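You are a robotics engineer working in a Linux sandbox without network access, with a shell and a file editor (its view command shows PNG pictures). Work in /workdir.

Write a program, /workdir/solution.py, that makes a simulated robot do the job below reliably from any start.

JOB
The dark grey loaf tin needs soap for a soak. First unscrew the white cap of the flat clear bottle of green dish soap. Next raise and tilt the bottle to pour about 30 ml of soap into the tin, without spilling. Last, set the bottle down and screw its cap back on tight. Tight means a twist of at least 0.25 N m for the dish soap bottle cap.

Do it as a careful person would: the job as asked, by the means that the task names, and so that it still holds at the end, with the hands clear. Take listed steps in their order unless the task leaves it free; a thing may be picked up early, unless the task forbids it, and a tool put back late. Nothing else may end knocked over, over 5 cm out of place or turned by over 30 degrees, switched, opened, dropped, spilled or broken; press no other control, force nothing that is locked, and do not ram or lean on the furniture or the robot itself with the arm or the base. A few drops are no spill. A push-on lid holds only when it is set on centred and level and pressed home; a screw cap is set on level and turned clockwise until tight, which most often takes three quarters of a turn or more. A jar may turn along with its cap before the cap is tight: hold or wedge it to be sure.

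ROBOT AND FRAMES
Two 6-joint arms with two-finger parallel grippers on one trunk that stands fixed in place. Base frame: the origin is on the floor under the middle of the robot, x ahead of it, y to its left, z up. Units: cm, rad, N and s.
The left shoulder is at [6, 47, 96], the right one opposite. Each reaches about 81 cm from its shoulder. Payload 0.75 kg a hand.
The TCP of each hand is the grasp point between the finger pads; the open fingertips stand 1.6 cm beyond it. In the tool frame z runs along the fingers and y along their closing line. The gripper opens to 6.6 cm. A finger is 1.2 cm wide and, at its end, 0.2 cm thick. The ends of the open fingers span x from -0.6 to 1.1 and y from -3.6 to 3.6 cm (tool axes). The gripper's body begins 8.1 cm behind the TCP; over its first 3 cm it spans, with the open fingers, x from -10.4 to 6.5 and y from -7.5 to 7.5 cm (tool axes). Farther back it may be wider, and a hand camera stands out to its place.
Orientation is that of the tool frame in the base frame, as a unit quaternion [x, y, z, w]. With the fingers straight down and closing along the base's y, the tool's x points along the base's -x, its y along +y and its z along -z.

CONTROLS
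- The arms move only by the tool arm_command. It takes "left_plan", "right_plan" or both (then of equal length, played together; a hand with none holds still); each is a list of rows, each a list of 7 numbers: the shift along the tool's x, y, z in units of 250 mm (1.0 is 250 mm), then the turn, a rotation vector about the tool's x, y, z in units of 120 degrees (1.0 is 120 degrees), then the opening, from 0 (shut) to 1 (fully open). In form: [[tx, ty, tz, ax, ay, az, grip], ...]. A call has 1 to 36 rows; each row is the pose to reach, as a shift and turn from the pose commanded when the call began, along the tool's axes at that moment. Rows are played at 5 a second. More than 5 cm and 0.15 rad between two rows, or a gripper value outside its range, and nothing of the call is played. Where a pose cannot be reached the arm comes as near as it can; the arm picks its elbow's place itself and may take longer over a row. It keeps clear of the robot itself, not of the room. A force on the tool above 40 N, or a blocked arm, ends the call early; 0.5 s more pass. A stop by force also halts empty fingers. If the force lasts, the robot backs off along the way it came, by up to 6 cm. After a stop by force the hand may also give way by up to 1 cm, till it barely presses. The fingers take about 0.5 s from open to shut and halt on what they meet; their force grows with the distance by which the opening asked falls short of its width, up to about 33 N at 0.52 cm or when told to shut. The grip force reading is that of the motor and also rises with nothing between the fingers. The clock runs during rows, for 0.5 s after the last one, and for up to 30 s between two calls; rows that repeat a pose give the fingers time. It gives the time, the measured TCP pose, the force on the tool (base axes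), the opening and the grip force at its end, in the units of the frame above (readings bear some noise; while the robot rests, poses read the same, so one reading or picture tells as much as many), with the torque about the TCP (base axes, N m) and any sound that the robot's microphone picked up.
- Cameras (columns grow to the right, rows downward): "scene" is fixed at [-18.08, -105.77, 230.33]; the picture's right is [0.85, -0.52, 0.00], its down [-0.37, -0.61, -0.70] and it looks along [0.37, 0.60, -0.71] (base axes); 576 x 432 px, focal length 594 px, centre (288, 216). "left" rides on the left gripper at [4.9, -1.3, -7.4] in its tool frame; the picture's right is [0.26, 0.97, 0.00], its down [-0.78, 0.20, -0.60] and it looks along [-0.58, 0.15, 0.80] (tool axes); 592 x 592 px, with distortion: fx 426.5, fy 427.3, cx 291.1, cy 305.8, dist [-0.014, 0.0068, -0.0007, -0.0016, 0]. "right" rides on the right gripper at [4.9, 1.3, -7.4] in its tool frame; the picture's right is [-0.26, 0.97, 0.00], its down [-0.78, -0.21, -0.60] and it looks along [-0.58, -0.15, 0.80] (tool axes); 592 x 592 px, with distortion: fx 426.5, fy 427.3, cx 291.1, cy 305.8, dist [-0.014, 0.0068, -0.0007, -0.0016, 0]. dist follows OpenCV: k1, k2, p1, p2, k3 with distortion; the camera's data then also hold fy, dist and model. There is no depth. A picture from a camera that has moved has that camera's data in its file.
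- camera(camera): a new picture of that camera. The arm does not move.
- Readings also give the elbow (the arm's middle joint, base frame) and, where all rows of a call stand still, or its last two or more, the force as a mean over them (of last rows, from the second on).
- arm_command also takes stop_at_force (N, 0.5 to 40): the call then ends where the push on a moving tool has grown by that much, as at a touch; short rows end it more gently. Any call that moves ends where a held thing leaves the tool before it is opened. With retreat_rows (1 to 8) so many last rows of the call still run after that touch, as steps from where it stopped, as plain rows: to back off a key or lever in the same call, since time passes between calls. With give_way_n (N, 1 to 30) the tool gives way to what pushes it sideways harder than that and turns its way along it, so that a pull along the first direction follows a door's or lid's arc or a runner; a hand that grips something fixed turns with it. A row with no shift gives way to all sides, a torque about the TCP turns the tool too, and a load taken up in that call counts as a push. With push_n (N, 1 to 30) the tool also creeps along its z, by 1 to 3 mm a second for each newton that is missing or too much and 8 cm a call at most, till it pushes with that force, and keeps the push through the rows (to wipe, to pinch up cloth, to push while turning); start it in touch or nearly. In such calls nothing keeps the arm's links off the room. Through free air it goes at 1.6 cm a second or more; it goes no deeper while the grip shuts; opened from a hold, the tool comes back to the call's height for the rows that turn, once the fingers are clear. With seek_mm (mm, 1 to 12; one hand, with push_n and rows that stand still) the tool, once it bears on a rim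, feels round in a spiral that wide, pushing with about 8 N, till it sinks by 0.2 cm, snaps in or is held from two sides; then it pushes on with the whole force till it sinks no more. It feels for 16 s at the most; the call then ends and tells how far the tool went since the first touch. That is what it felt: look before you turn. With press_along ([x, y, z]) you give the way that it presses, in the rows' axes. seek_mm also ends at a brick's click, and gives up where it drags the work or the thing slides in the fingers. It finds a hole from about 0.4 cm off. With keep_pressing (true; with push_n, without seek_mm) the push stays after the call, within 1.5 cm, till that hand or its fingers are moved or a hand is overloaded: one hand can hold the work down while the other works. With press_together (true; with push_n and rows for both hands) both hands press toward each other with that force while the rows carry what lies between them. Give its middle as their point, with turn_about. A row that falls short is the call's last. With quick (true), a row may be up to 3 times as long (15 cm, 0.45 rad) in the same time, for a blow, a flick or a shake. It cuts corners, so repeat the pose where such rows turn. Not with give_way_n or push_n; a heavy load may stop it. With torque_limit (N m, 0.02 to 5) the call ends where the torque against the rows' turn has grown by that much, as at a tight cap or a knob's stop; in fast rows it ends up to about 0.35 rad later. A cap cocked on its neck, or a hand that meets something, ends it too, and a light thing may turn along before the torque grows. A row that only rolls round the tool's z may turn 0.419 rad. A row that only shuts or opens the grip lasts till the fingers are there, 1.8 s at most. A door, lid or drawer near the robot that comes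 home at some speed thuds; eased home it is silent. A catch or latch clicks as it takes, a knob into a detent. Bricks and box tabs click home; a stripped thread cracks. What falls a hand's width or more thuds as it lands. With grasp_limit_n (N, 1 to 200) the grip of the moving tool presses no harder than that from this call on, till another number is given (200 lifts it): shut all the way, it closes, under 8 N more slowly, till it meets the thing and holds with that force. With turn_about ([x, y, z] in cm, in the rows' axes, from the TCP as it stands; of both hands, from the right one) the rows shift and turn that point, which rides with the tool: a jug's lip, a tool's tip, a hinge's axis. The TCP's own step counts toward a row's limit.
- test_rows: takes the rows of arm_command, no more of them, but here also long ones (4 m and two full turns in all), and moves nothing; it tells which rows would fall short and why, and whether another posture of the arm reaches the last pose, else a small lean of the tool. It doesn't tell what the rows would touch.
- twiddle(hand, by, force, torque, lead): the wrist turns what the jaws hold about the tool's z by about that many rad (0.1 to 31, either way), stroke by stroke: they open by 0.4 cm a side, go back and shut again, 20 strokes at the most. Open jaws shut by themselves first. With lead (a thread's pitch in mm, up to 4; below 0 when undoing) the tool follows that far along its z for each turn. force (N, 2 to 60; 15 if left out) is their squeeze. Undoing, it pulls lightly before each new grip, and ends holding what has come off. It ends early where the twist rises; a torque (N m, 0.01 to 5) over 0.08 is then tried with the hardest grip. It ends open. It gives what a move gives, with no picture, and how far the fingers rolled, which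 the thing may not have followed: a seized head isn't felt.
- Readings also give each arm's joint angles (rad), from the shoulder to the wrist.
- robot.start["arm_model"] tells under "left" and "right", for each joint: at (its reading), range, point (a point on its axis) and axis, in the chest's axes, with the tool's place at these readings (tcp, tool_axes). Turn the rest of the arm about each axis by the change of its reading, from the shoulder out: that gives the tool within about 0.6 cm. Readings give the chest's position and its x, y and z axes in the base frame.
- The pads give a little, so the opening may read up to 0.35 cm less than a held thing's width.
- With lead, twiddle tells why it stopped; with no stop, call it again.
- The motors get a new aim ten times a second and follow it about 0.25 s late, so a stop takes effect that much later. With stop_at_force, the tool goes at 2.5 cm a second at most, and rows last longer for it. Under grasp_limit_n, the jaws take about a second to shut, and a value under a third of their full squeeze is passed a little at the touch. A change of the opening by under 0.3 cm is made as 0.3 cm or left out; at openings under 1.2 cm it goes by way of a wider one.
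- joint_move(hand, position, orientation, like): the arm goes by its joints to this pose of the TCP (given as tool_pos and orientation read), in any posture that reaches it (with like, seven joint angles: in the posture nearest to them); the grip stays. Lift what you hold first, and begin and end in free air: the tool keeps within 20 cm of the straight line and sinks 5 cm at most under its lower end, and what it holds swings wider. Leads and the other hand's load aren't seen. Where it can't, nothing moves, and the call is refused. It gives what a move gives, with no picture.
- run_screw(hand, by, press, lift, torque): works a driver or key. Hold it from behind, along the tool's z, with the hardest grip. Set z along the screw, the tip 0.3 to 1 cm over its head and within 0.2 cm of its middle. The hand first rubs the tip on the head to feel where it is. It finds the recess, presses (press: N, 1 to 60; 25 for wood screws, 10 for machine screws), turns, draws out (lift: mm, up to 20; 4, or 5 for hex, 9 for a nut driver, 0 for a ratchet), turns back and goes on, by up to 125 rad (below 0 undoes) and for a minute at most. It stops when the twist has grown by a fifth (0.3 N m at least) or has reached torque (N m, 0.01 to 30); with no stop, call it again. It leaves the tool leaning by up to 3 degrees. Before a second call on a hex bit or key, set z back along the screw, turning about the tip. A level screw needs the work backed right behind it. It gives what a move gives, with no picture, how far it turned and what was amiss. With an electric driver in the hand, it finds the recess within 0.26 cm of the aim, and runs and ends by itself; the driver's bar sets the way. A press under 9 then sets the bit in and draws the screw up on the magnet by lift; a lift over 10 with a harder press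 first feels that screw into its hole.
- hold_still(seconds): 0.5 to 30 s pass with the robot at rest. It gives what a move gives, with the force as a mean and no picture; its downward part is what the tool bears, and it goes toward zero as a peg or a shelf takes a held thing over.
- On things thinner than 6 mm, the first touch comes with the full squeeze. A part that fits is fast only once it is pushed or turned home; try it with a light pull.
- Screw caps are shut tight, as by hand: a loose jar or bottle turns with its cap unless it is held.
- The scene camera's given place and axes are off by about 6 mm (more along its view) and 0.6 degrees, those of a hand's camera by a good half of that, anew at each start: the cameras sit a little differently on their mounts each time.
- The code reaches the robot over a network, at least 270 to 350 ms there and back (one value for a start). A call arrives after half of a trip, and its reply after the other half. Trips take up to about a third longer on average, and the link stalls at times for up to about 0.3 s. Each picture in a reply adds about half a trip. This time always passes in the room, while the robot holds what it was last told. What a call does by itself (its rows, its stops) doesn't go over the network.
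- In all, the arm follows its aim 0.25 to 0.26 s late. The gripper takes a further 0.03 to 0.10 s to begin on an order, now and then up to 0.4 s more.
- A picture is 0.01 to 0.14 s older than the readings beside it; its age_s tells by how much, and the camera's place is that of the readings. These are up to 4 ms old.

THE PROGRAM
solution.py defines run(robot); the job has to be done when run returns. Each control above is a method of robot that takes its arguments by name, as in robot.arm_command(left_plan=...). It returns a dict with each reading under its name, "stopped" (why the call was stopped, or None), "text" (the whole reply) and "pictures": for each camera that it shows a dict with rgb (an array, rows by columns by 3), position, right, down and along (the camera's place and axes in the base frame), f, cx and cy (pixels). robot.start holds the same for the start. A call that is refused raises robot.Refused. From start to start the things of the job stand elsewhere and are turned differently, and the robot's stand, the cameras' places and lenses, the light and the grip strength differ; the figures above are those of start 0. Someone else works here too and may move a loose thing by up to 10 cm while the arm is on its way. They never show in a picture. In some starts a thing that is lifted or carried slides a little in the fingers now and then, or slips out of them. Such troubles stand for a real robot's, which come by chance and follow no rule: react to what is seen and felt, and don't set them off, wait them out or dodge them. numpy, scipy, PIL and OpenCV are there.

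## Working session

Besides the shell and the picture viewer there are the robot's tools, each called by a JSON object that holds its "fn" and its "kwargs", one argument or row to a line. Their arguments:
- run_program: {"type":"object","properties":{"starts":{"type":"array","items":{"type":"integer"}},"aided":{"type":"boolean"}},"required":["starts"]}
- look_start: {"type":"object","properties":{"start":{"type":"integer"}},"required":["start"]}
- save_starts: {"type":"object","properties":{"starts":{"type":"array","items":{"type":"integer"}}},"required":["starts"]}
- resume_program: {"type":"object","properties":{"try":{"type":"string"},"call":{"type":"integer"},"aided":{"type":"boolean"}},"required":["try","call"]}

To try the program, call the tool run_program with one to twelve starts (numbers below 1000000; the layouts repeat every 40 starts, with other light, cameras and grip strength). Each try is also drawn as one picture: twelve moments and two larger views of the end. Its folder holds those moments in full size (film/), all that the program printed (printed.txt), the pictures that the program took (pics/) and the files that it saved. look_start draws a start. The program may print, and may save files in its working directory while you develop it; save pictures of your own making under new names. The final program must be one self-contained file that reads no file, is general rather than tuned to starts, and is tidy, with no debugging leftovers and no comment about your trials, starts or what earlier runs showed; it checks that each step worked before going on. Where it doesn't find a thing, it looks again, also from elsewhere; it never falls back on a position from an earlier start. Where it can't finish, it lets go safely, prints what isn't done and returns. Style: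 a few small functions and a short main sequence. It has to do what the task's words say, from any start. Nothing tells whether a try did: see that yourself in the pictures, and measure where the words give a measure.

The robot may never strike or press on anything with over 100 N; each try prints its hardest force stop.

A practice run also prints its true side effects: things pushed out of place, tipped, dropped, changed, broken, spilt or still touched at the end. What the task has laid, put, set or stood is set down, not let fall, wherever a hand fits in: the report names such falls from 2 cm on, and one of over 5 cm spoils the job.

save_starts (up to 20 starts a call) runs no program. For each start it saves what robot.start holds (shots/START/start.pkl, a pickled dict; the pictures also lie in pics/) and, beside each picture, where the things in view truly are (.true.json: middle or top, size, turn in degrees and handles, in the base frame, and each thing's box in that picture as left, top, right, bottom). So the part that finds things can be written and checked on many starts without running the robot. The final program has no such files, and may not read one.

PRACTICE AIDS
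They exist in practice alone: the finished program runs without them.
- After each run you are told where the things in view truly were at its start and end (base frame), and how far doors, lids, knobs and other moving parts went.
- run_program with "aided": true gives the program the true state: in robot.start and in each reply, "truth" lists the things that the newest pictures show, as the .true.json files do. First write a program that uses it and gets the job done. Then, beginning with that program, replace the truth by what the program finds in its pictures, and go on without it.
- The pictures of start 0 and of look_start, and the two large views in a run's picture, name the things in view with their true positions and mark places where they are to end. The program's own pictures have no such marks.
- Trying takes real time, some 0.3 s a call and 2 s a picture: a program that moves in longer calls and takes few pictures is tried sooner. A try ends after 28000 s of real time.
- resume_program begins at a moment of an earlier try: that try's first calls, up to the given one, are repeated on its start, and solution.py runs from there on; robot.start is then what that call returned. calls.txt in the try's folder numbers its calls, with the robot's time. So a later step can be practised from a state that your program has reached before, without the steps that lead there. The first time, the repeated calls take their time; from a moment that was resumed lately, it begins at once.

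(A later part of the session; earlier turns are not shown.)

```bash
cd /workdir && cat src/c_see.py
```

```text
# ---------------------------------------------------------------- shapes

def rings(sections, power=2.0, count=48):
    """Level superellipses, one for each (height, half length, half width)."""
    height, a, b = np.array(sections, float).T[:, :, None]
    t = np.linspace(0, 2 * np.pi, count, endpoint=False)
    radius = (np.abs(np.cos(t)) ** power + np.abs(np.sin(t)) ** power) ** (-1 / power)
    return np.stack(np.broadcast_arrays(a * radius * np.cos(t), b * radius * np.sin(t), height), axis=-1)


def along_loop(points):
    return np.roll(points, -1, axis=-2) - np.roll(points, 1, axis=-2)


def unit(v):
    return v / np.linalg.norm(v, axis=-1, keepdims=True)


def skin(sections, power=2.0, spacing=0.25):
    """Points and normals of a smooth surface through the sections."""
    sections = np.array(sections, float)
    run = np.r_[0, np.cumsum(np.linalg.norm(np.diff(sections[:, :2], axis=0), axis=1))]
    points = rings(np.transpose([np.interp(np.arange(0, run[-1], spacing), run, c) for c in sections.T]), power)
    return points, unit(np.cross(along_loop(points), np.gradient(points, axis=0)))


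def oblong(height, a, b, corner):
    """A level rectangle with round corners, as evenly spaced points."""
    t = np.linspace(0, 2 * np.pi, 41) + 1e-3
    way = np.c_[np.cos(t), np.sin(t)]
    line = np.sign(way) * [a - corner, b - corner] + corner * way
    run = np.r_[0, np.cumsum(np.linalg.norm(np.diff(line, axis=0), axis=1))]
    return np.c_[np.transpose([np.interp(np.arange(0, run[-1], 0.8), run, c) for c in line.T]),
                 np.full(len(np.arange(0, run[-1], 0.8)), height)]


def label(low, high, half, side):
    """The border of a label on one of the bottle's flat sides."""
    x, z, _ = rings([(0, half, (high - low) / 2)], 4)[0].T
    z = z + (low + high) / 2
    a, b = (np.interp(z, *np.transpose(BODY)[[0, k]]) for k in (1, 2))
    return np.c_[x, side * b * (1 - np.abs(x / a) ** 2.6) ** (1 / 2.6), z]


class Shape:
    """Smooth surfaces and closed lines, about a point on the worktop."""

    def __init__(self, skins=(), loops=(), hidden=None):
        self.skins, self.loops, self.hidden = skins, loops, hidden

    def outline(self, eye):
        """Points of the edges that show from eye, and the way that they run."""
        parts = [(loop, along_loop(loop)) for loop in self.loops]
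        for points, normals in self.skins:
            front = np.sum(normals * (points - eye), axis=-1) < 0
            rim = front & ~ndimage.minimum_filter(front, footprint=[[0, 1, 0], [1, 1, 1], [0, 1, 0]], mode="nearest")
            parts.append((points[rim], np.cross(normals[rim], points[rim] - eye)))
        points, ways = (np.concatenate(column) for column in zip(*parts))
        shown = ~self.hidden(points, eye) if self.hidden else np.ones(len(points), bool)
        return points[shown], ways[shown]


def crossing(points, eye, height):
    """Where the sight lines to the points pass through a height."""
    return (eye + (points - eye) * ((eye[2] - height) / (eye[2] - points[..., 2:])))[..., :2]


def behind_rim(points, eye):
    return (points[..., 2] < 6) & np.any(np.abs(crossing(points, eye, 6.7)) > [11.6, 5.6], axis=-1)


def behind_cap(points, eye):
    return (points[:, 2] < 19.5) & (np.min([np.linalg.norm(crossing(points, eye, h), axis=1) for h in (20, 21.6)], 0) < 1.5)


BODY = [(0, 3.0, 1.5), (0.05, 3.4, 1.85), (0.4, 3.7, 2.1), (3, 3.92, 2.25), (4.5, 3.95, 2.25), (8, 3.75, 2.2),
        (10, 3.5, 2.1), (12.5, 3.33, 2.0), (14, 3.55, 2.1), (15.5, 3.8, 2.2), (16.5, 3.6, 2.15), (17.5, 3.1, 2.1),
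        (18.3, 2.4, 1.9), (18.9, 1.3, 1.3)]
CAP_SKIN = skin([(h, r, r) for h, r in ((19.9, 1.3), (19.9, 1.58), (20.3, 1.58), (20.4, 1.48), (21.55, 1.46),
                                        (21.7, 1.3), (21.7, 1.0))], spacing=0.1)
CAP_RIM = rings([(21.62, 1.42, 1.42)])[0]
CAP = Shape([CAP_SKIN], [CAP_RIM])
BOTTLE = Shape([CAP_SKIN, skin(BODY, 2.6, 0.4)], [CAP_RIM, label(1.7, 13, 3.0, -1), label(2.7, 10.6, 2.6, 1)], behind_cap)
OPEN = Shape([skin(BODY, 2.6, 0.4)], list(rings([(21.3, 1.27, 1.27), (21.3, 1.05, 1.05)])))
TIN = Shape([], [oblong(6.65, 12.5, 6.5, 1.6), oblong(6.65, 11.7, 5.7, 0.9), oblong(0.3, 10.5, 4.5, 0.5)], behind_rim)
FLOOR = np.mgrid[-10.4:10.5:0.2, -4.4:4.5:0.2, 0.4:1].reshape(3, -1).T
INSIDE = np.mgrid[-8:8.1:0.5, -2:2.1:0.5, 0:1].reshape(3, -1).T       # where the soap may land


# ---------------------------------------------------------------- pictures

class View:
    """A picture of a hand's camera, with its edges and the part that the fingers leave free."""
    FINGER = np.array([[-0.8, -0.1, 1.8], [1.3, -0.1, 1.8], [-2.2, 0, -5], [-2.2, 3.2, -5], [2.9, 3.2, -5]])

    def __init__(self, picture, arm):
        self.lens = np.array([[picture["f"], 0, picture["cx"]], [0, picture.get("fy", picture["f"]), picture["cy"]],
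                              [0, 0, 1]])
        self.rgb = cv2.undistort(np.asarray(picture["rgb"], np.uint8), self.lens,
                                 np.array(picture.get("dist", [0] * 5), float)).astype(np.float32)
        self.eye, self.pivot = np.array(picture["position"]), arm.pos
        self.axes = np.array([picture["right"], picture["down"], picture["along"]])
        self.free = np.zeros(self.rgb.shape[:2], np.uint8)
        self.free[4:-4, 4:-4] = 1
        for side in (1, -1):
            self.hide((self.FINGER + [0, arm.opening / 2, 0]) * [1, side, 1] @ arm.axes.T + arm.pos)
        smooth = np.sqrt(cv2.GaussianBlur(self.rgb, (0, 0), 0.8) + 8)
        gradient = cv2.Sobel(smooth, -1, 1, 0) + 1j * cv2.Sobel(smooth, -1, 0, 1)
        power = np.sum(np.abs(gradient) ** 2, axis=2)
        self.edges = np.sum(gradient ** 2, axis=2) / (ndimage.maximum_filter(power, MAXF) + EPS)

    def pixels(self, points):
        """Places in the picture as column + i row."""
        q = (points - self.eye) @ (self.lens @ self.axes).T
        return (q[..., 0] + 1j * q[..., 1]) / np.maximum(q[..., 2], 0.5)

    def hide(self, points):
        at = self.pixels(points)
        cv2.fillConvexPoly(self.free, cv2.convexHull(np.c_[at.real, at.imag].astype(np.int32)), 0)

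    def sample(self, image, at):
        rows, columns = image.shape[:2]
        return image[np.clip(at.imag + 0.5, 0, rows - 1).astype(int), np.clip(at.real + 0.5, 0, columns - 1).astype(int)]

    def place(self, points, poses):
        """Where the camera takes the points to be; a pose is x, y, z, yaw and the camera's own lean."""
        lean = Rotation.from_rotvec(poses[:, 4:] @ np.eye(2, 3), degrees=True).as_matrix()
        spin = Rotation.from_rotvec(poses[:, 3:4] * UP, degrees=True).as_matrix()
        shift = np.einsum("mij,mj->mi", lean, poses[:, :3] - self.pivot) + self.pivot
        return points @ np.swapaxes(lean @ spin, 1, 2) + shift[:, None]

    def trace(self, shape, pose, poses):
        points, ways = shape.outline(turn(UP, -pose[3]) @ (self.eye - pose[:3]))
        at = self.pixels(self.place(points, poses))
        way = self.pixels(self.place(points + 0.1 * unit(ways), poses)) - at
        return at, way / (np.abs(way) + 1e-9)

    def match(self, shape, pose, poses, field):
        """For each pose, how well the picture's edges follow the outline, and what share of it is in view."""
        at, way = self.trace(shape, pose, poses)
        return -np.mean((self.sample(field, at) * np.conj(way) ** 2).real, axis=1), self.sample(self.free, at).mean(axis=1)

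    def find(self, shape, guess, span, coarse=0.5, count=4000):
        """The pose within span of guess (x, y, z, yaw) at which the shape's edges fit best, and how well."""
        rng = np.random.default_rng(0)
        guess, span = np.r_[guess, 0, 0], np.r_[span, 7, 7]
        poses, best = guess + span * rng.uniform(-1, 1, (count, 6)) * [1, 1, 0.5, 1, 0.5, 0.5], guess
        widest = coarse * self.lens[0, 0] / np.linalg.norm(guess[:3] + 15 * UP - self.eye)
        for blur in np.geomspace(max(widest, 1.5), FINE, ROUNDS):
            field = ndimage.gaussian_filter(self.edges * self.free, blur)
            fits, seen = np.hstack([self.match(shape, best, part, field)
                                    for part in np.array_split(poses, len(poses) // 500)])
            off = ((poses - guess) / (span + 1e-6)) ** 2
            cost = 0.03 * off[:, [2, 4, 5]].sum(axis=1) + (off.max(axis=1) > 1) - fits / (seen + 0.3)
            order = np.argsort(cost)[:40]
            best, fit = poses[order[0]], fits[order[0]] / max(seen[order[0]], 0.4)
            at, way = self.trace(shape, best, best + 0.02 * np.r_[np.zeros((1, 6)), np.diag(span)])
            slope = (((at[1:] - at[0]) * np.conj(way[0])).imag / (0.02 * blur))[:, self.sample(self.free, at[0]) > 0]
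            spread = np.linalg.inv(slope @ slope.T / max(slope.shape[1], 1) + 12 * np.eye(6))
            steps = rng.multivariate_normal(np.zeros(6), STEP * spread, (24, 40)) * span
            poses = np.r_[poses[order], (poses[order] + steps).reshape(-1, 6)]
        return best, fit
EPS, ROUNDS, STEP, MAXF, FINE = 3.0, 12, 0.3, 1, 0.6
```

```bash
cd /workdir && cat src/d_job.py
```

```text
# ---------------------------------------------------------------- finding things

def overview(arm, heading, pitch):
    """A picture from high up, and the middle of the worktop that it shows."""
    axes = attitude(heading, pitch, 165)
    arm.go(arm.shoulder + 23 * ahead(heading) + 50.5 * UP + arm.HAND * axes[:, 2], axes, within=4)
    return arm.look(), arm.shoulder + 62 * ahead(heading)


def search_bottle(view, middle, reach):
    return max((view.find(BOTTLE, [*middle[:2], COUNTER, yaw], [reach, reach, 1.5, 30], 0.3, 2000 + 500 * reach)
                for yaw in range(0, 360, 45)), key=lambda found: found[1])


def find_tin(left):
    """The tin's pose, and the x of the worktop's front edge, where its speckles end."""
    for heading, pitch in ((-35, 38), (-20, 34), (-50, 42)):
        view, middle = overview(left, heading, pitch)
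        tin, fit = view.find(TIN, [*middle[:2], COUNTER, 0], [22, 25, 1.5, 100], 0.8, 30000)
        if fit > 0.6:
            x, y = np.mgrid[45:18:-0.25, 0:28:0.125]
            at = view.pixels(view.place(np.dstack([x, y, 0 * x]).reshape(-1, 3), tin[None] * [0, 0, 1, 0, 1, 1]))
            grey = np.log(view.sample(view.rgb, at.reshape(x.shape)).mean(axis=2) + 10)
            grain = np.median(np.abs(ndimage.gaussian_filter1d(grey, 1.5) - ndimage.gaussian_filter1d(grey, 4)), axis=1)
            return tin, x[np.argmax(np.cumsum(grain - 0.45 * np.percentile(grain, 80))), 0]
    raise Failed("the tin is not to be seen")


def close_in(arm, guess, pitch, roll, behind):
    """The bottle's pose as this arm reads it, from a wide and a close look at its top; None if it isn't there."""
    def look_from(back, above):
        heading = arm.facing(guess)
        arm.go(on_top(guess, above) - back * ahead(heading), attitude(heading, pitch, roll), within=0.8)
        return arm.look()

    for _ in range(3):
        guess, fit = search_bottle(look_from(12, 6), guess, 13)
        if fit < 0.3:
            return None
        bottle, fit = search_bottle(look_from(behind, 2.5), guess, 3)
        if fit > 0.3 and np.linalg.norm(bottle[:2] - guess[:2]) < 2:
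            return bottle
    return None


def find_bottle(right, guess=None):
    for heading, pitch in ((36, 32), (50, 36), (22, 32), (62, 45), (36, 24)):
        bottle = None if guess is None else close_in(right, guess, 0, 165, 5.5)
        if bottle is not None:
            return bottle
        guess, _ = search_bottle(*overview(right, heading, pitch), 22)
    raise Failed("the bottle is not to be seen")


def on_top(bottle, above=0.0):
    return bottle[:3] + (CAP_TOP + above) * UP


def plumb(pose):
    """The turn that sets a hand truly level, from the lean that its camera saw."""
    return Rotation.from_rotvec([*pose[4:], 0], degrees=True).as_matrix()


def tin_gap(points, tin):
    beyond = np.abs((points - tin[:3]) @ turn(UP, tin[3]))[..., :2] - np.array(TIN_SIZE[:2]) / 2
    return np.linalg.norm(np.maximum(beyond, 0), axis=-1) + np.minimum(beyond.max(axis=-1), 0)


def worktop_points(x_from, x_to, y_from, y_to):
    return np.mgrid[x_from:x_to:0.5, y_from:y_to:0.5, COUNTER:COUNTER + 1].reshape(3, -1).T


# ---------------------------------------------------------------- the job

class Job:
    def __init__(self, robot):
        self.robot, self.left, self.right = robot, Arm(robot, "left"), Arm(robot, "right")

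    def choose_spot(self):
        """A place for the bottle that both hands reach, clear of the tin and of the worktop's edge."""
        self.tin, edge = find_tin(self.left)

        def room(p):
            hand = p + np.array([[-8, -7.5, 0], [-14, -7.5, 0]]) @ turn(UP, self.right.facing(p)).T
            return min(p[0] - edge - 4.5, tin_gap(p, self.tin) - 6, tin_gap(hand, self.tin).min() - 2,
                       42 - np.linalg.norm((p - self.left.shoulder)[:2]),
                       77 - np.linalg.norm((p - self.right.shoulder)[:2]))
        self.spot = max(worktop_points(edge, 50, 0, 40), key=room)
        self.heading = self.right.facing(self.spot)
        print("spot", self.spot, room(self.spot), "edge", edge)

    def way_round_tin(self, start):
        """The corner of the shortest way to the spot that keeps the bottle off the tin."""
        corners = worktop_points(self.spot[0] - 2, start[0] + 1, min(start[1], self.spot[1]) - 5, self.spot[1])
        share = np.linspace(0.1, 1, 19)[:, None, None]
        legs = [end + share * (corners - end) for end in (start, self.spot)]
        gap = tin_gap(np.concatenate(legs), self.tin).min(axis=0)
        length = sum(np.linalg.norm((corners - end)[:, :2], axis=1) for end in (start, self.spot))
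        return corners[np.argmin(length - 20 * np.minimum(gap, 8))]

    def fetch(self):
        """The right hand takes the bottle by its cap and stands it on the spot."""
        right, guess = self.right, None
        for _ in range(5):
            bottle = find_bottle(right, guess)
            cap, heading = on_top(bottle, -0.7), right.facing(bottle)
            axes = plumb(bottle) @ attitude(heading, 0)
            right.go(cap - 5.5 * ahead(heading) + 3 * UP, axes, 1)
            right.go(cap - 4.5 * ahead(heading), axes, 0.3)
            right.go(cap, axes, 0.3, step=1.5)
            try:
                if 2.4 < right.fingers(0) < 3.3:
                    right.go(cap + 2 * UP, axes, step=1.5)
                    for place in (self.way_round_tin(bottle[:3]), self.spot):
                        right.glide(np.r_[place[:2], cap[2] + 2], turn(UP, right.facing(place) - heading) @ axes)
                    if right.lower(np.r_[self.spot[:2], cap[2] + 1.5], turn(UP, self.heading - heading) @ axes, 4):
                        return self.back_off()
            except Slipped:
                pass
            guess = np.r_[right.pos[:2], COUNTER]
            self.back_off()
        raise Failed("the bottle couldn't be brought within reach of both hands")

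    def back_off(self):
        self.right.fingers(1)
        self.right.go(self.right.pos - 7 * self.right.axes[:, 2], within=1.5, step=2)

    def over_cap(self, guess, last_roll):
        """The bottle's pose for the left hand; two looks half a turn apart cancel the camera's own offset."""
        left = self.left
        first = close_in(left, guess, 90, last_roll - 160, 0)
        if first is None:
            raise Failed("the left hand doesn't see the bottle")
        left.go(on_top(first, 2.5), attitude(left.facing(first), 90, last_roll), 0.8)
        second, fit = left.look().find(BOTTLE, first[:4], [2, 2, 1, 20], 0.25)
        return (first + second) / 2 if fit > 0.3 else first

    def grip_cap(self, bottle, roll):
        left = self.left
        self.upright = plumb(bottle) @ attitude(left.facing(bottle), 90)
        axes = self.upright @ turn(UP, roll)
        left.go(on_top(bottle, 2.5), axes, 0.4)
        left.go(on_top(bottle, 0.1), axes, 0.15, step=1.5)
        return 2.6 < left.fingers(0) < 3.3

    def square_up(self):
        """The left hand turns the bottle until its narrow side faces the right hand."""
        left, bottle = self.left, self.spot
        self.right.go(self.right.pos - 8 * self.right.axes[:, 2], within=2)
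        for _ in range(4):
            bottle = self.over_cap(bottle, 80)
            askew = wrap(self.heading - bottle[3], 180)
            if abs(askew) < 10:
                self.bottle = bottle
                return left.go(on_top(bottle, 7) - 14 * ahead(left.facing(bottle)), within=2)
            if self.grip_cap(bottle, 80):
                left.roll(-np.radians(askew), rate=0.15)
            left.fingers(1)
            left.go(on_top(bottle, 3), within=1)
        raise Failed("the bottle couldn't be turned to suit the right hand")

    def hold_bottle(self):
        """The right hand closes on the bottle's flat sides."""
        right = self.right
        for _ in range(3):
            bottle = find_bottle(right, self.bottle)
            self.offset = (bottle[:3] - self.bottle[:3]) * [1, 1, 0]
            heading = self.heading + np.clip(wrap(bottle[3] - self.heading, 180), -12, 12)
            self.stand = (bottle[:3] + GRIP_HEIGHT * UP, plumb(bottle) @ attitude(heading, 0))
            self.level = plumb(bottle)
            waist, axes = self.stand
            right.go(on_top(bottle, 2.5) - 8 * ahead(heading), axes, 1)
            right.go(waist - 7 * ahead(heading), axes, 0.4)
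            right.go(waist, axes, 0.3, step=1.5)
            if 3.5 < right.fingers(0) < 4.6:
                return
            self.back_off()
        raise Failed("the right hand didn't get hold of the bottle")

    def unscrew(self):
        left = self.left
        bottle = self.over_cap(self.bottle, 160)
        for _ in range(3):
            if self.grip_cap(bottle, 160):
                self.seat = left.pos
                left.roll(-2.8, rise=0.15, rate=0.25)
                left.fingers(0.8)
                left.roll(2.8, rise=-0.15)
                left.fingers(0)
                left.roll(-5.6, rise=0.3, rate=0.25)
                left.go(self.seat + 3 * UP, step=1)
                if left.fingers(0) > 2.6:
                    return
            left.fingers(1)
        raise Failed("the cap didn't come off")

    def pour_point(self):
        """The point nearest to the tin's middle over which the right hand can bring the bottle's mouth."""
        points = INSIDE @ turn(UP, self.tin[3]).T + self.tin[:3]
        stretch = np.array([self.right.stretch(*self.tipped(p, 100)) for p in points])
        cost = np.linalg.norm(INSIDE * [1, 3, 0], axis=1) + 2000 * np.maximum(stretch - 0.98, 0)
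        print("pour point", INSIDE[np.argmin(cost)], stretch[np.argmin(cost)])
        return points[np.argmin(cost)]

    def tipped(self, point, tilt):
        """The right hand's pose with the bottle tilted so far towards a point."""
        heading = self.right.facing(point) - 27
        pos = point + self.offset - (MOUTH_HEIGHT - GRIP_HEIGHT) * ahead(heading + 90)
        pos[2] = COUNTER + np.interp(tilt, [50, 80], [GRIP_HEIGHT + 11, 17.5])
        return pos, self.level @ attitude(heading, 0, -tilt)

    def watch_tin(self):
        """The left hand, cap and all, looks down into the tin past its fingers."""
        left = self.left
        for _ in range(3):
            for distance in range(37, 20, -2):
                axes = attitude(-58, 66)
                across = axes.T @ ahead(self.tin[3])
                axes = axes @ turn(UP, wrap(np.degrees(np.arctan2(across[1], across[0])) - 75 + 60, 180) - 60)
                pos = self.tin[:3] - axes @ (distance * np.array([-0.19, 0.05, 1]) + [3.5, -0.9, 0])
                if left.stretch(pos, axes) < 0.97:
                    break
            left.go(pos, axes, within=2)
            view = left.look()
            tin, fit = view.find(TIN, self.tin[:4], [12, 12, 1.5, 40], 0.6, 20000)
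            moved = np.linalg.norm(tin[:2] - self.tin[:2])
            self.tin = tin
            if fit > 0.5 and moved < 4:
                return
        raise Failed("the tin is not to be seen")

    def floor_colour(self):
        """How green each point of the tin's floor looks; zero where it doesn't show."""
        view = self.left.look()
        at = view.pixels(view.place(FLOOR, self.tin[None])[0])
        red, green, blue = view.sample(cv2.GaussianBlur(view.rgb, (0, 0), 1.5), at).T
        shown = view.sample(view.free, at) & ~behind_rim(FLOOR, turn(UP, -self.tin[3]) @ (view.eye - self.tin[:3]))
        return np.where(shown, (2 * green - red - blue) / (red + green + blue + 30), np.nan)

    def hold_high(self):
        """A pose in which the right wrist bends down, the way that leaves it room to roll."""
        self.right.go(self.right.shoulder + 66 * ahead(self.heading) + 22 * UP, attitude(self.heading, 15), 2, step=2.5)

    def pour(self):
        left, right = self.left, self.right
        left.go(left.pos - 8 * ahead(left.facing(left.pos)) + 4 * UP, self.upright, within=2)
        self.watch_tin()
        point = self.pour_point()
        right.go(self.stand[0] + 2 * UP, self.stand[1], step=1.5)
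        right.go(self.stand[0] + 8 * UP, self.stand[1], within=1.5, step=2)
        self.hold_high()
        right.go(*self.tipped(point, 0), within=1, step=2.5)
        right.go(*self.tipped(point, 50), within=1)
        tilt = 76
        right.go(*self.tipped(point, tilt), within=0.5, step=2)
        dry, soap = self.floor_colour(), 0
        while soap < SOAP - 2 and tilt < 125:
            step = np.clip((SOAP - soap) / 9, 0.5, 2.5)
            tilt += step
            right.roll(-np.radians(step), rate=0.02)
            self.robot.hold_still(seconds=2.5)
            soap = puddle(self.floor_colour() - dry)
            print("tilt", tilt, "soap", soap)
        right.roll(np.radians(tilt - 76), rate=0.1)
        self.robot.hold_still(seconds=2)
        print("poured", puddle(self.floor_colour() - dry))
        right.go(*self.tipped(point, 50), within=1.5)
        right.go(*self.tipped(point, 0), within=1.5)

    def set_down(self):
        right, (waist, axes) = self.right, self.stand
        self.hold_high()
        right.go(waist + 8 * UP, axes, 1, step=2.5)
        right.go(waist + 3 * UP, axes, 0.4, step=2)
        if not right.lower(waist + 3 * UP, axes, 5):
            raise Failed("the bottle found no footing")
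        right.fingers(1)
        right.go(waist, axes, 0.3)
        right.fingers(0)

    def screw_on(self):
        left = self.left
        axes = self.upright @ turn(UP, -160)
        out = ahead(left.facing(self.seat))
        left.go(self.seat + 7 * UP - 8 * out, axes, within=2)
        left.go(self.seat + 3 * UP - 3 * out, axes, 0.5)
        view = left.look()
        cap, fit = view.find(CAP, [*(left.pos - (CAP_TOP + 0.1) * UP), 0], [1, 1, 1, 0], 0.1)
        view.hide(view.place(CAP_SKIN[0].reshape(-1, 3), cap[None])[0])
        neck, fit = view.find(OPEN, [*self.seat[:2], COUNTER, self.heading], [2, 2, 1, 15], 0.2)
        goal = left.pos + neck[:3] - cap[:3]
        print("goal", goal, "seat", self.seat)
        left.go(goal + 3 * UP, axes, 0.3)
        left.go(goal + 1.8 * UP, axes, 0.12, step=1)
        left.lower(goal + 1.8 * UP, axes, 3)
        turned = 0
        for _ in range(3):
            before = left.joints[6]
            stopped = left.roll(before + 2.8, rise=-0.3, rate=0.15, torque_limit=0.35)
            turned += before - left.joints[6]
            print("turned", turned, stopped)
            left.fingers(0.8)
            if stopped:
                break
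            left.roll(-2.8)
            left.fingers(0)

    def let_go(self):
        left = self.left
        left.fingers(1)
        left.go(left.pos + 3.5 * UP, within=1)
        left.go(left.pos + 4 * UP - 12 * ahead(left.facing(left.pos)), within=2)
        self.back_off()
        self.right.go(self.right.pos - 8 * self.right.axes[:, 2] + 4 * UP, within=2)


def puddle(greener):
    """The soap in ml, from the round puddle that fits the part of the floor that has turned green."""
    shown = np.isfinite(greener)
    points, vote = FLOOR[shown, :2], np.where(greener[shown] > 0.04, 1.0, -0.6)
    best = (8, 0, (0, 0))
    for centre in np.mgrid[-9:9:0.4, -4:4.1:0.4].reshape(2, -1).T if (vote > 0).sum() > 8 else ():
        distance = np.linalg.norm(points - centre, axis=1)
        order = np.argsort(distance)
        score = np.cumsum(vote[order])
        best = max(best, (score.max(), distance[order[score.argmax()]], tuple(centre)))
    print("disc", best)
    return FILM * 0.04 * np.sum(np.linalg.norm(FLOOR[:, :2] - best[2], axis=1) < best[1])


def run(robot):
    job = Job(robot)
    job.choose_spot()
    job.fetch()
    job.square_up()
    job.hold_bottle()
    job.unscrew()
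    job.pour()
    job.set_down()
    job.screw_on()
    job.let_go()
```

```bash
cd /workdir && cat build.sh dev/hook.py dev/show.sh dev/e12.py dev/e13.py dev/h.py; ls runs dev
```

```text
cd /workdir; cat src/a_head.py src/b_arm.py src/c_see.py src/d_job.py $@ > solution.py; python -m py_compile solution.py

# ---- development logging
import pickle, builtins, traceback, sys
_out = open('out.txt', 'w')
def log(*a): builtins.print(*a, file=_out, flush=True)
print = log
np.set_printoptions(precision=2, suppress=True, linewidth=170)
def _where():
    f = sys._getframe(2); names = []
    while f and f.f_code.co_name != 'run':
        names.append(f.f_code.co_name); f = f.f_back
    return '<'.join(n for n in names if n not in ('send', 'drive', '<listcomp>', '<genexpr>', 'job', '_run', 'look', 'look_from', '_find', '_search'))
class Spy:
    def __init__(s, robot):
        s._r = robot; s.start = robot.start; s.Refused = robot.Refused; s.LOG = []; s.last = robot.start; s.n = 0; s.T = {}; s.note(robot.start)
    def note(s, r):
        for t in r.get('truth', []): s.T[t['name']] = t
    def brief(s):
        return ' '.join(f"{k}{t['centre']} y{t['yaw']:.0f} t{t['tilt']}" for k, t in (('B', s.T.get('dish soap bottle')), ('C', s.T.get('dish soap bottle cap'))) if t)
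    def __getattr__(s, name):
        f = getattr(s._r, name)
        def call(**k):
            r = f(**k); s.n += 1; s.note(r)
            if name == 'camera':
                c = k['camera']
                s.LOG.append(dict(tag=_where(), cam=c, n=s.n, pic=r['pictures'][c], r=dict(truth=list(s.T.values())), last={a: b for a, b in s.last.items() if a not in ('pictures', 'truth', 'arm_model')}))
                log(f'{s.n} PIC{len(s.LOG) - 1} {c} {_where()}')
            elif 'time' in r:
                s.last = r; h = k.get('hand') or ('left' if 'left_plan' in k else 'right')
                ex = ' | '.join(l for l in r['text'].split('\n') if not l.startswith(('left', 'right', 'chest', 'time')))
                log(f"{s.n} {r['time']:.0f}s {h[0]} {_where()} {np.array(r[h + '_tool_pos'])} o{r[h + '_opening']} q{np.array(r[h + '_joint angles'])[[0, 1, 3, 4, 5, 6]]} F{np.round(r[h + '_ft_force'])} Mz{r[h + '_moment'][2]} {s.brief()} {r['stopped'] or ''} {ex}")
            return r
        return call
_SPY = [None]; _quiet = [0]
def _report(shape, pose, fit, guess, span):
    spy = _SPY[0]; nm = {id(BOTTLE): 'BOTTLE', id(TIN): 'TIN', id(CAP): 'CAP', id(OPEN): 'OPEN'}.get(id(shape), '?')
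    t = spy.T.get({'TIN': 'loaf tin', 'CAP': 'dish soap bottle cap'}.get(nm, 'dish soap bottle')); e = ''
    if t:
        c = np.array(t['centre'], float)
        if nm in ('BOTTLE', 'OPEN') and 'dish soap bottle cap' in spy.T and nm == 'BOTTLE': c = np.array(spy.T['dish soap bottle cap']['centre'], float)
        d = pose[:3] - c + [0, 0, {'TIN': 3.5, 'OPEN': 10.7}.get(nm, 20.8)]; e = f"err{d} yaw{wrap(pose[3] - t['yaw'], 180):.0f}" + (' MISS' if np.linalg.norm(d) > 4 else '')
    spy.LOG[-1].setdefault('fits', []).append((nm, pose, fit, np.array(guess, float), span))
    log(f'   FIT {nm} {fit:.2f} {pose} {e}')
_find0 = View.find
def _find(self, shape, guess, span, *a, **k):
    pose, fit = _find0(self, shape, guess, span, *a, **k)
    if not _quiet[0]: _report(shape, pose, fit, guess, span)
    return pose, fit
View.find = _find
_search0 = search_bottle
def _search(view, middle, reach):
    _quiet[0] = 1
    try: pose, fit = _search0(view, middle, reach)
    finally: _quiet[0] = 0
    _report(BOTTLE, pose, fit, middle, reach); return pose, fit
search_bottle = _search
_run = run
def run(robot):
    spy = _SPY[0] = Spy(robot)
    try: _run(spy)
    except Exception: log(traceback.format_exc()); builtins.print(traceback.format_exc()[-600:])
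    pickle.dump(spy.LOG, open('log.pkl', 'wb'))
# show.sh RUN PATTERN [after]
grep -E -A${3:-0} "$2" runs/$1/out.txt | grep -v '^--' | sed 's/ q\[[^]]*\]//; s/  */ /g; s/\[ /[/g; s/, /,/g; s/np.float64//g' | cut -c1-170
def sync(arm, pos, axes):
    arm.read(arm.robot.joint_move(hand=arm.name, position=list(map(float, pos)), orientation=list(map(float, Rotation.from_matrix(axes).as_quat())), like=list(map(float, arm.joints)))); arm.aim = (np.array(pos), axes)
def stir(arm, radius, spin):
    pos, axes = arm.aim; wrist = pos - arm.HAND * axes[:, 2]; poses = []
    for t in np.linspace(0, 2 * np.pi, 11):
        r = turn([np.cos(t), np.sin(t), 0], np.degrees(radius / arm.HAND)) @ axes @ turn(UP, spin * np.sin(2 * t))
        poses.append((wrist + arm.HAND * r[:, 2], r))
    return arm.bear_down(poses + [(pos, axes)])
def run(robot):
    T = robot.T; left, right = Arm(robot, 'left'), Arm(robot, 'right'); right.grip = left.grip = 0
    p, R = right.pos - .7 * UP, right.axes
    sync(right, p + .3 * UP, R); right.fingers(1); right.go(p - .15 * UP, R, .3); right.fingers(0); right.rest(0.8)
    axes = left.axes; sync(left, left.pos + .8 * UP, axes)
    left.go(left.pos - .3 * UP, axes)
    goal = left.pos + (np.array(T['dish soap bottle']['centre']) + [0, 0, 10.1]) - T['dish soap bottle cap']['centre']; log('goal', goal)
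    for d in [(.25, 0), (0, -.3), (-.35, .3)]:
        for way in ('stir', 'spin', 'seek'):
            left.go(goal + [*d, 2.7], axes, 0.6); left.go(goal + [*d, 1.9], axes, 0.2, step=1)
            keep = left.aim
            left.bear_down([left.aim] * 8); log('TAP', way, d, left.pos - goal, robot.brief())
            if way == 'seek':
                s = left.bear_down([left.aim] * 2, seek_mm=5); log('TAP   ', left.pos - goal, robot.brief(), s)
            else:
                for r in (.25, .45, .65, .85):
                    s = stir(left, r, 6.5 if way == 'spin' else 0); log('TAP   ', r, left.pos - goal, robot.brief(), s)
                    if left.pos[2] - goal[2] < .6: break
            left.send([(left.aim[0] + k * UP, left.aim[1]) for k in (1, 2, 3)])
            sync(left, keep[0] + 1.5 * UP, keep[1])
def sync(arm, pos, axes):
    arm.read(arm.robot.joint_move(hand=arm.name, position=list(map(float, pos)), orientation=list(map(float, Rotation.from_matrix(axes).as_quat())), like=list(map(float, arm.joints)))); arm.aim = (np.array(pos), axes)
def stir(arm, radius, spin):
    pos, axes = arm.aim; wrist = pos - arm.HAND * axes[:, 2]; poses = []
    for t in np.linspace(0, 2 * np.pi, 11):
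        r = turn([np.cos(t), np.sin(t), 0], np.degrees(radius / arm.HAND)) @ axes @ turn(UP, spin * np.sin(2 * t))
        poses.append((wrist + arm.HAND * r[:, 2], r))
    return arm.bear_down(poses + [(pos, axes)])
def run(robot):
    T = robot.T; left, right = Arm(robot, 'left'), Arm(robot, 'right'); right.grip = left.grip = 0
    p, R = right.pos - .7 * UP, right.axes
    sync(right, p + .3 * UP, R); right.fingers(1); right.go(p - .15 * UP, R, .3); right.fingers(0); right.rest(0.8)
    axes = left.axes @ turn(UP, 30); sync(left, left.pos + .8 * UP, axes)
    left.go(left.pos - .3 * UP, axes)
    goal = left.pos + (np.array(T['dish soap bottle']['centre']) + [0, .15, 10.1]) - T['dish soap bottle cap']['centre']; log('goal', goal)
    for d in [(.3, 0), (0, -.35), (-.35, .35), (-.4, -.4)]:
        for way in ('stir', 'seek'):
            left.go(goal + [*d, 1.9], axes, 0.2, step=1)
            keep = left.aim
            left.bear_down([left.aim] * 8); log('TAP', way, d, left.pos - goal, robot.brief())
            if way == 'seek':
                s = left.bear_down([left.aim] * 2, seek_mm=6); log('TAP   ', left.pos - goal, robot.brief(), s)
            else:
                for r in (.25, .4, .55, .7, .85, 1.0):
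                    s = stir(left, r, 0); log('TAP   ', r, left.pos - goal, robot.brief(), s)
                    if left.pos[2] - goal[2] < .7: break
            left.roll(-.5)
            left.send([(left.aim[0] + k * UP, left.aim[1]) for k in (1, 2, 3)])
            sync(left, keep[0] + 1.8 * UP, keep[1])
import sys,pickle,time,types,glob
sys.path.insert(0,'/workdir/dev')
from mont import mont
for f in ('a_head','b_arm','c_see'): exec(open(f'/workdir/src/{f}.py').read())
np.set_printoptions(precision=2,suppress=True,linewidth=170)
_c={}
def load(run):
    if run not in _c: _c.clear(); _c[run]=pickle.load(open(f'/workdir/runs/{run}/log.pkl','rb'))
    return _c[run]
def view(e):
    c,r=e['cam'],e['last']
    return View(e['pic'],types.SimpleNamespace(pos=np.array(r[c+'_tool_pos']),axes=Rotation.from_quat(r[c+'_orientation']).as_matrix(),opening=r[c+'_opening']))
def true(e,name):
    for t in e['r']['truth']:
        if t['name']==name: return np.r_[t['centre'][:2],90,t['yaw']]
def draw(v,shape,pose,text='',crop=None,im=None):
    if im is None: im=(255*(v.rgb/255)**.7).astype('u1'); im[v.free==0]//=2
    at,_=v.trace(shape,pose,pose[None]); at=at[0]
    if crop:
        c=at.mean(); s=max(np.ptp(at.real),np.ptp(at.imag))*.65+10; k=crop/(2*s)
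        M=np.array([[k,0,crop/2-k*c.real],[0,k,crop/2-k*c.imag]]); im=cv2.warpAffine(im,M,(crop,crop),flags=cv2.INTER_CUBIC); at=(at-c)*k+crop/2*(1+1j)
    for p in at: cv2.circle(im,(int(round(p.real)),int(round(p.imag))),1,(255,0,255),-1)
    if v.axes[1,2]>0: im=np.ascontiguousarray(im[::-1,::-1])
    cv2.putText(im,text,(4,16),0,.5,(255,255,0),1); return im
dev:
base.py
e1.py
e10.py
e11.py
e12.py
e13.py
e2.py
e3.py
e4.py
e5.py
e6.py
e7.py
e8.py
e9.py
fm.py
h.py
hook.py
mont.py
ov.py
rect.py
show.sh
t.py
t1.py
t2.py
t3.py
t4.py
t5.py
t6.py
top.py

runs:
003_start0
004_start1
005_start1
006_start1
007_start1
008_start2
008_start4
008_start5
009_start13
009_start17
009_start24
009_start3
009_start39
009_start7
010_start7
011_start7
012_start1
013_start1
013_start24
013_start3
014_start1
015_start1
016_start1
017_start1
```

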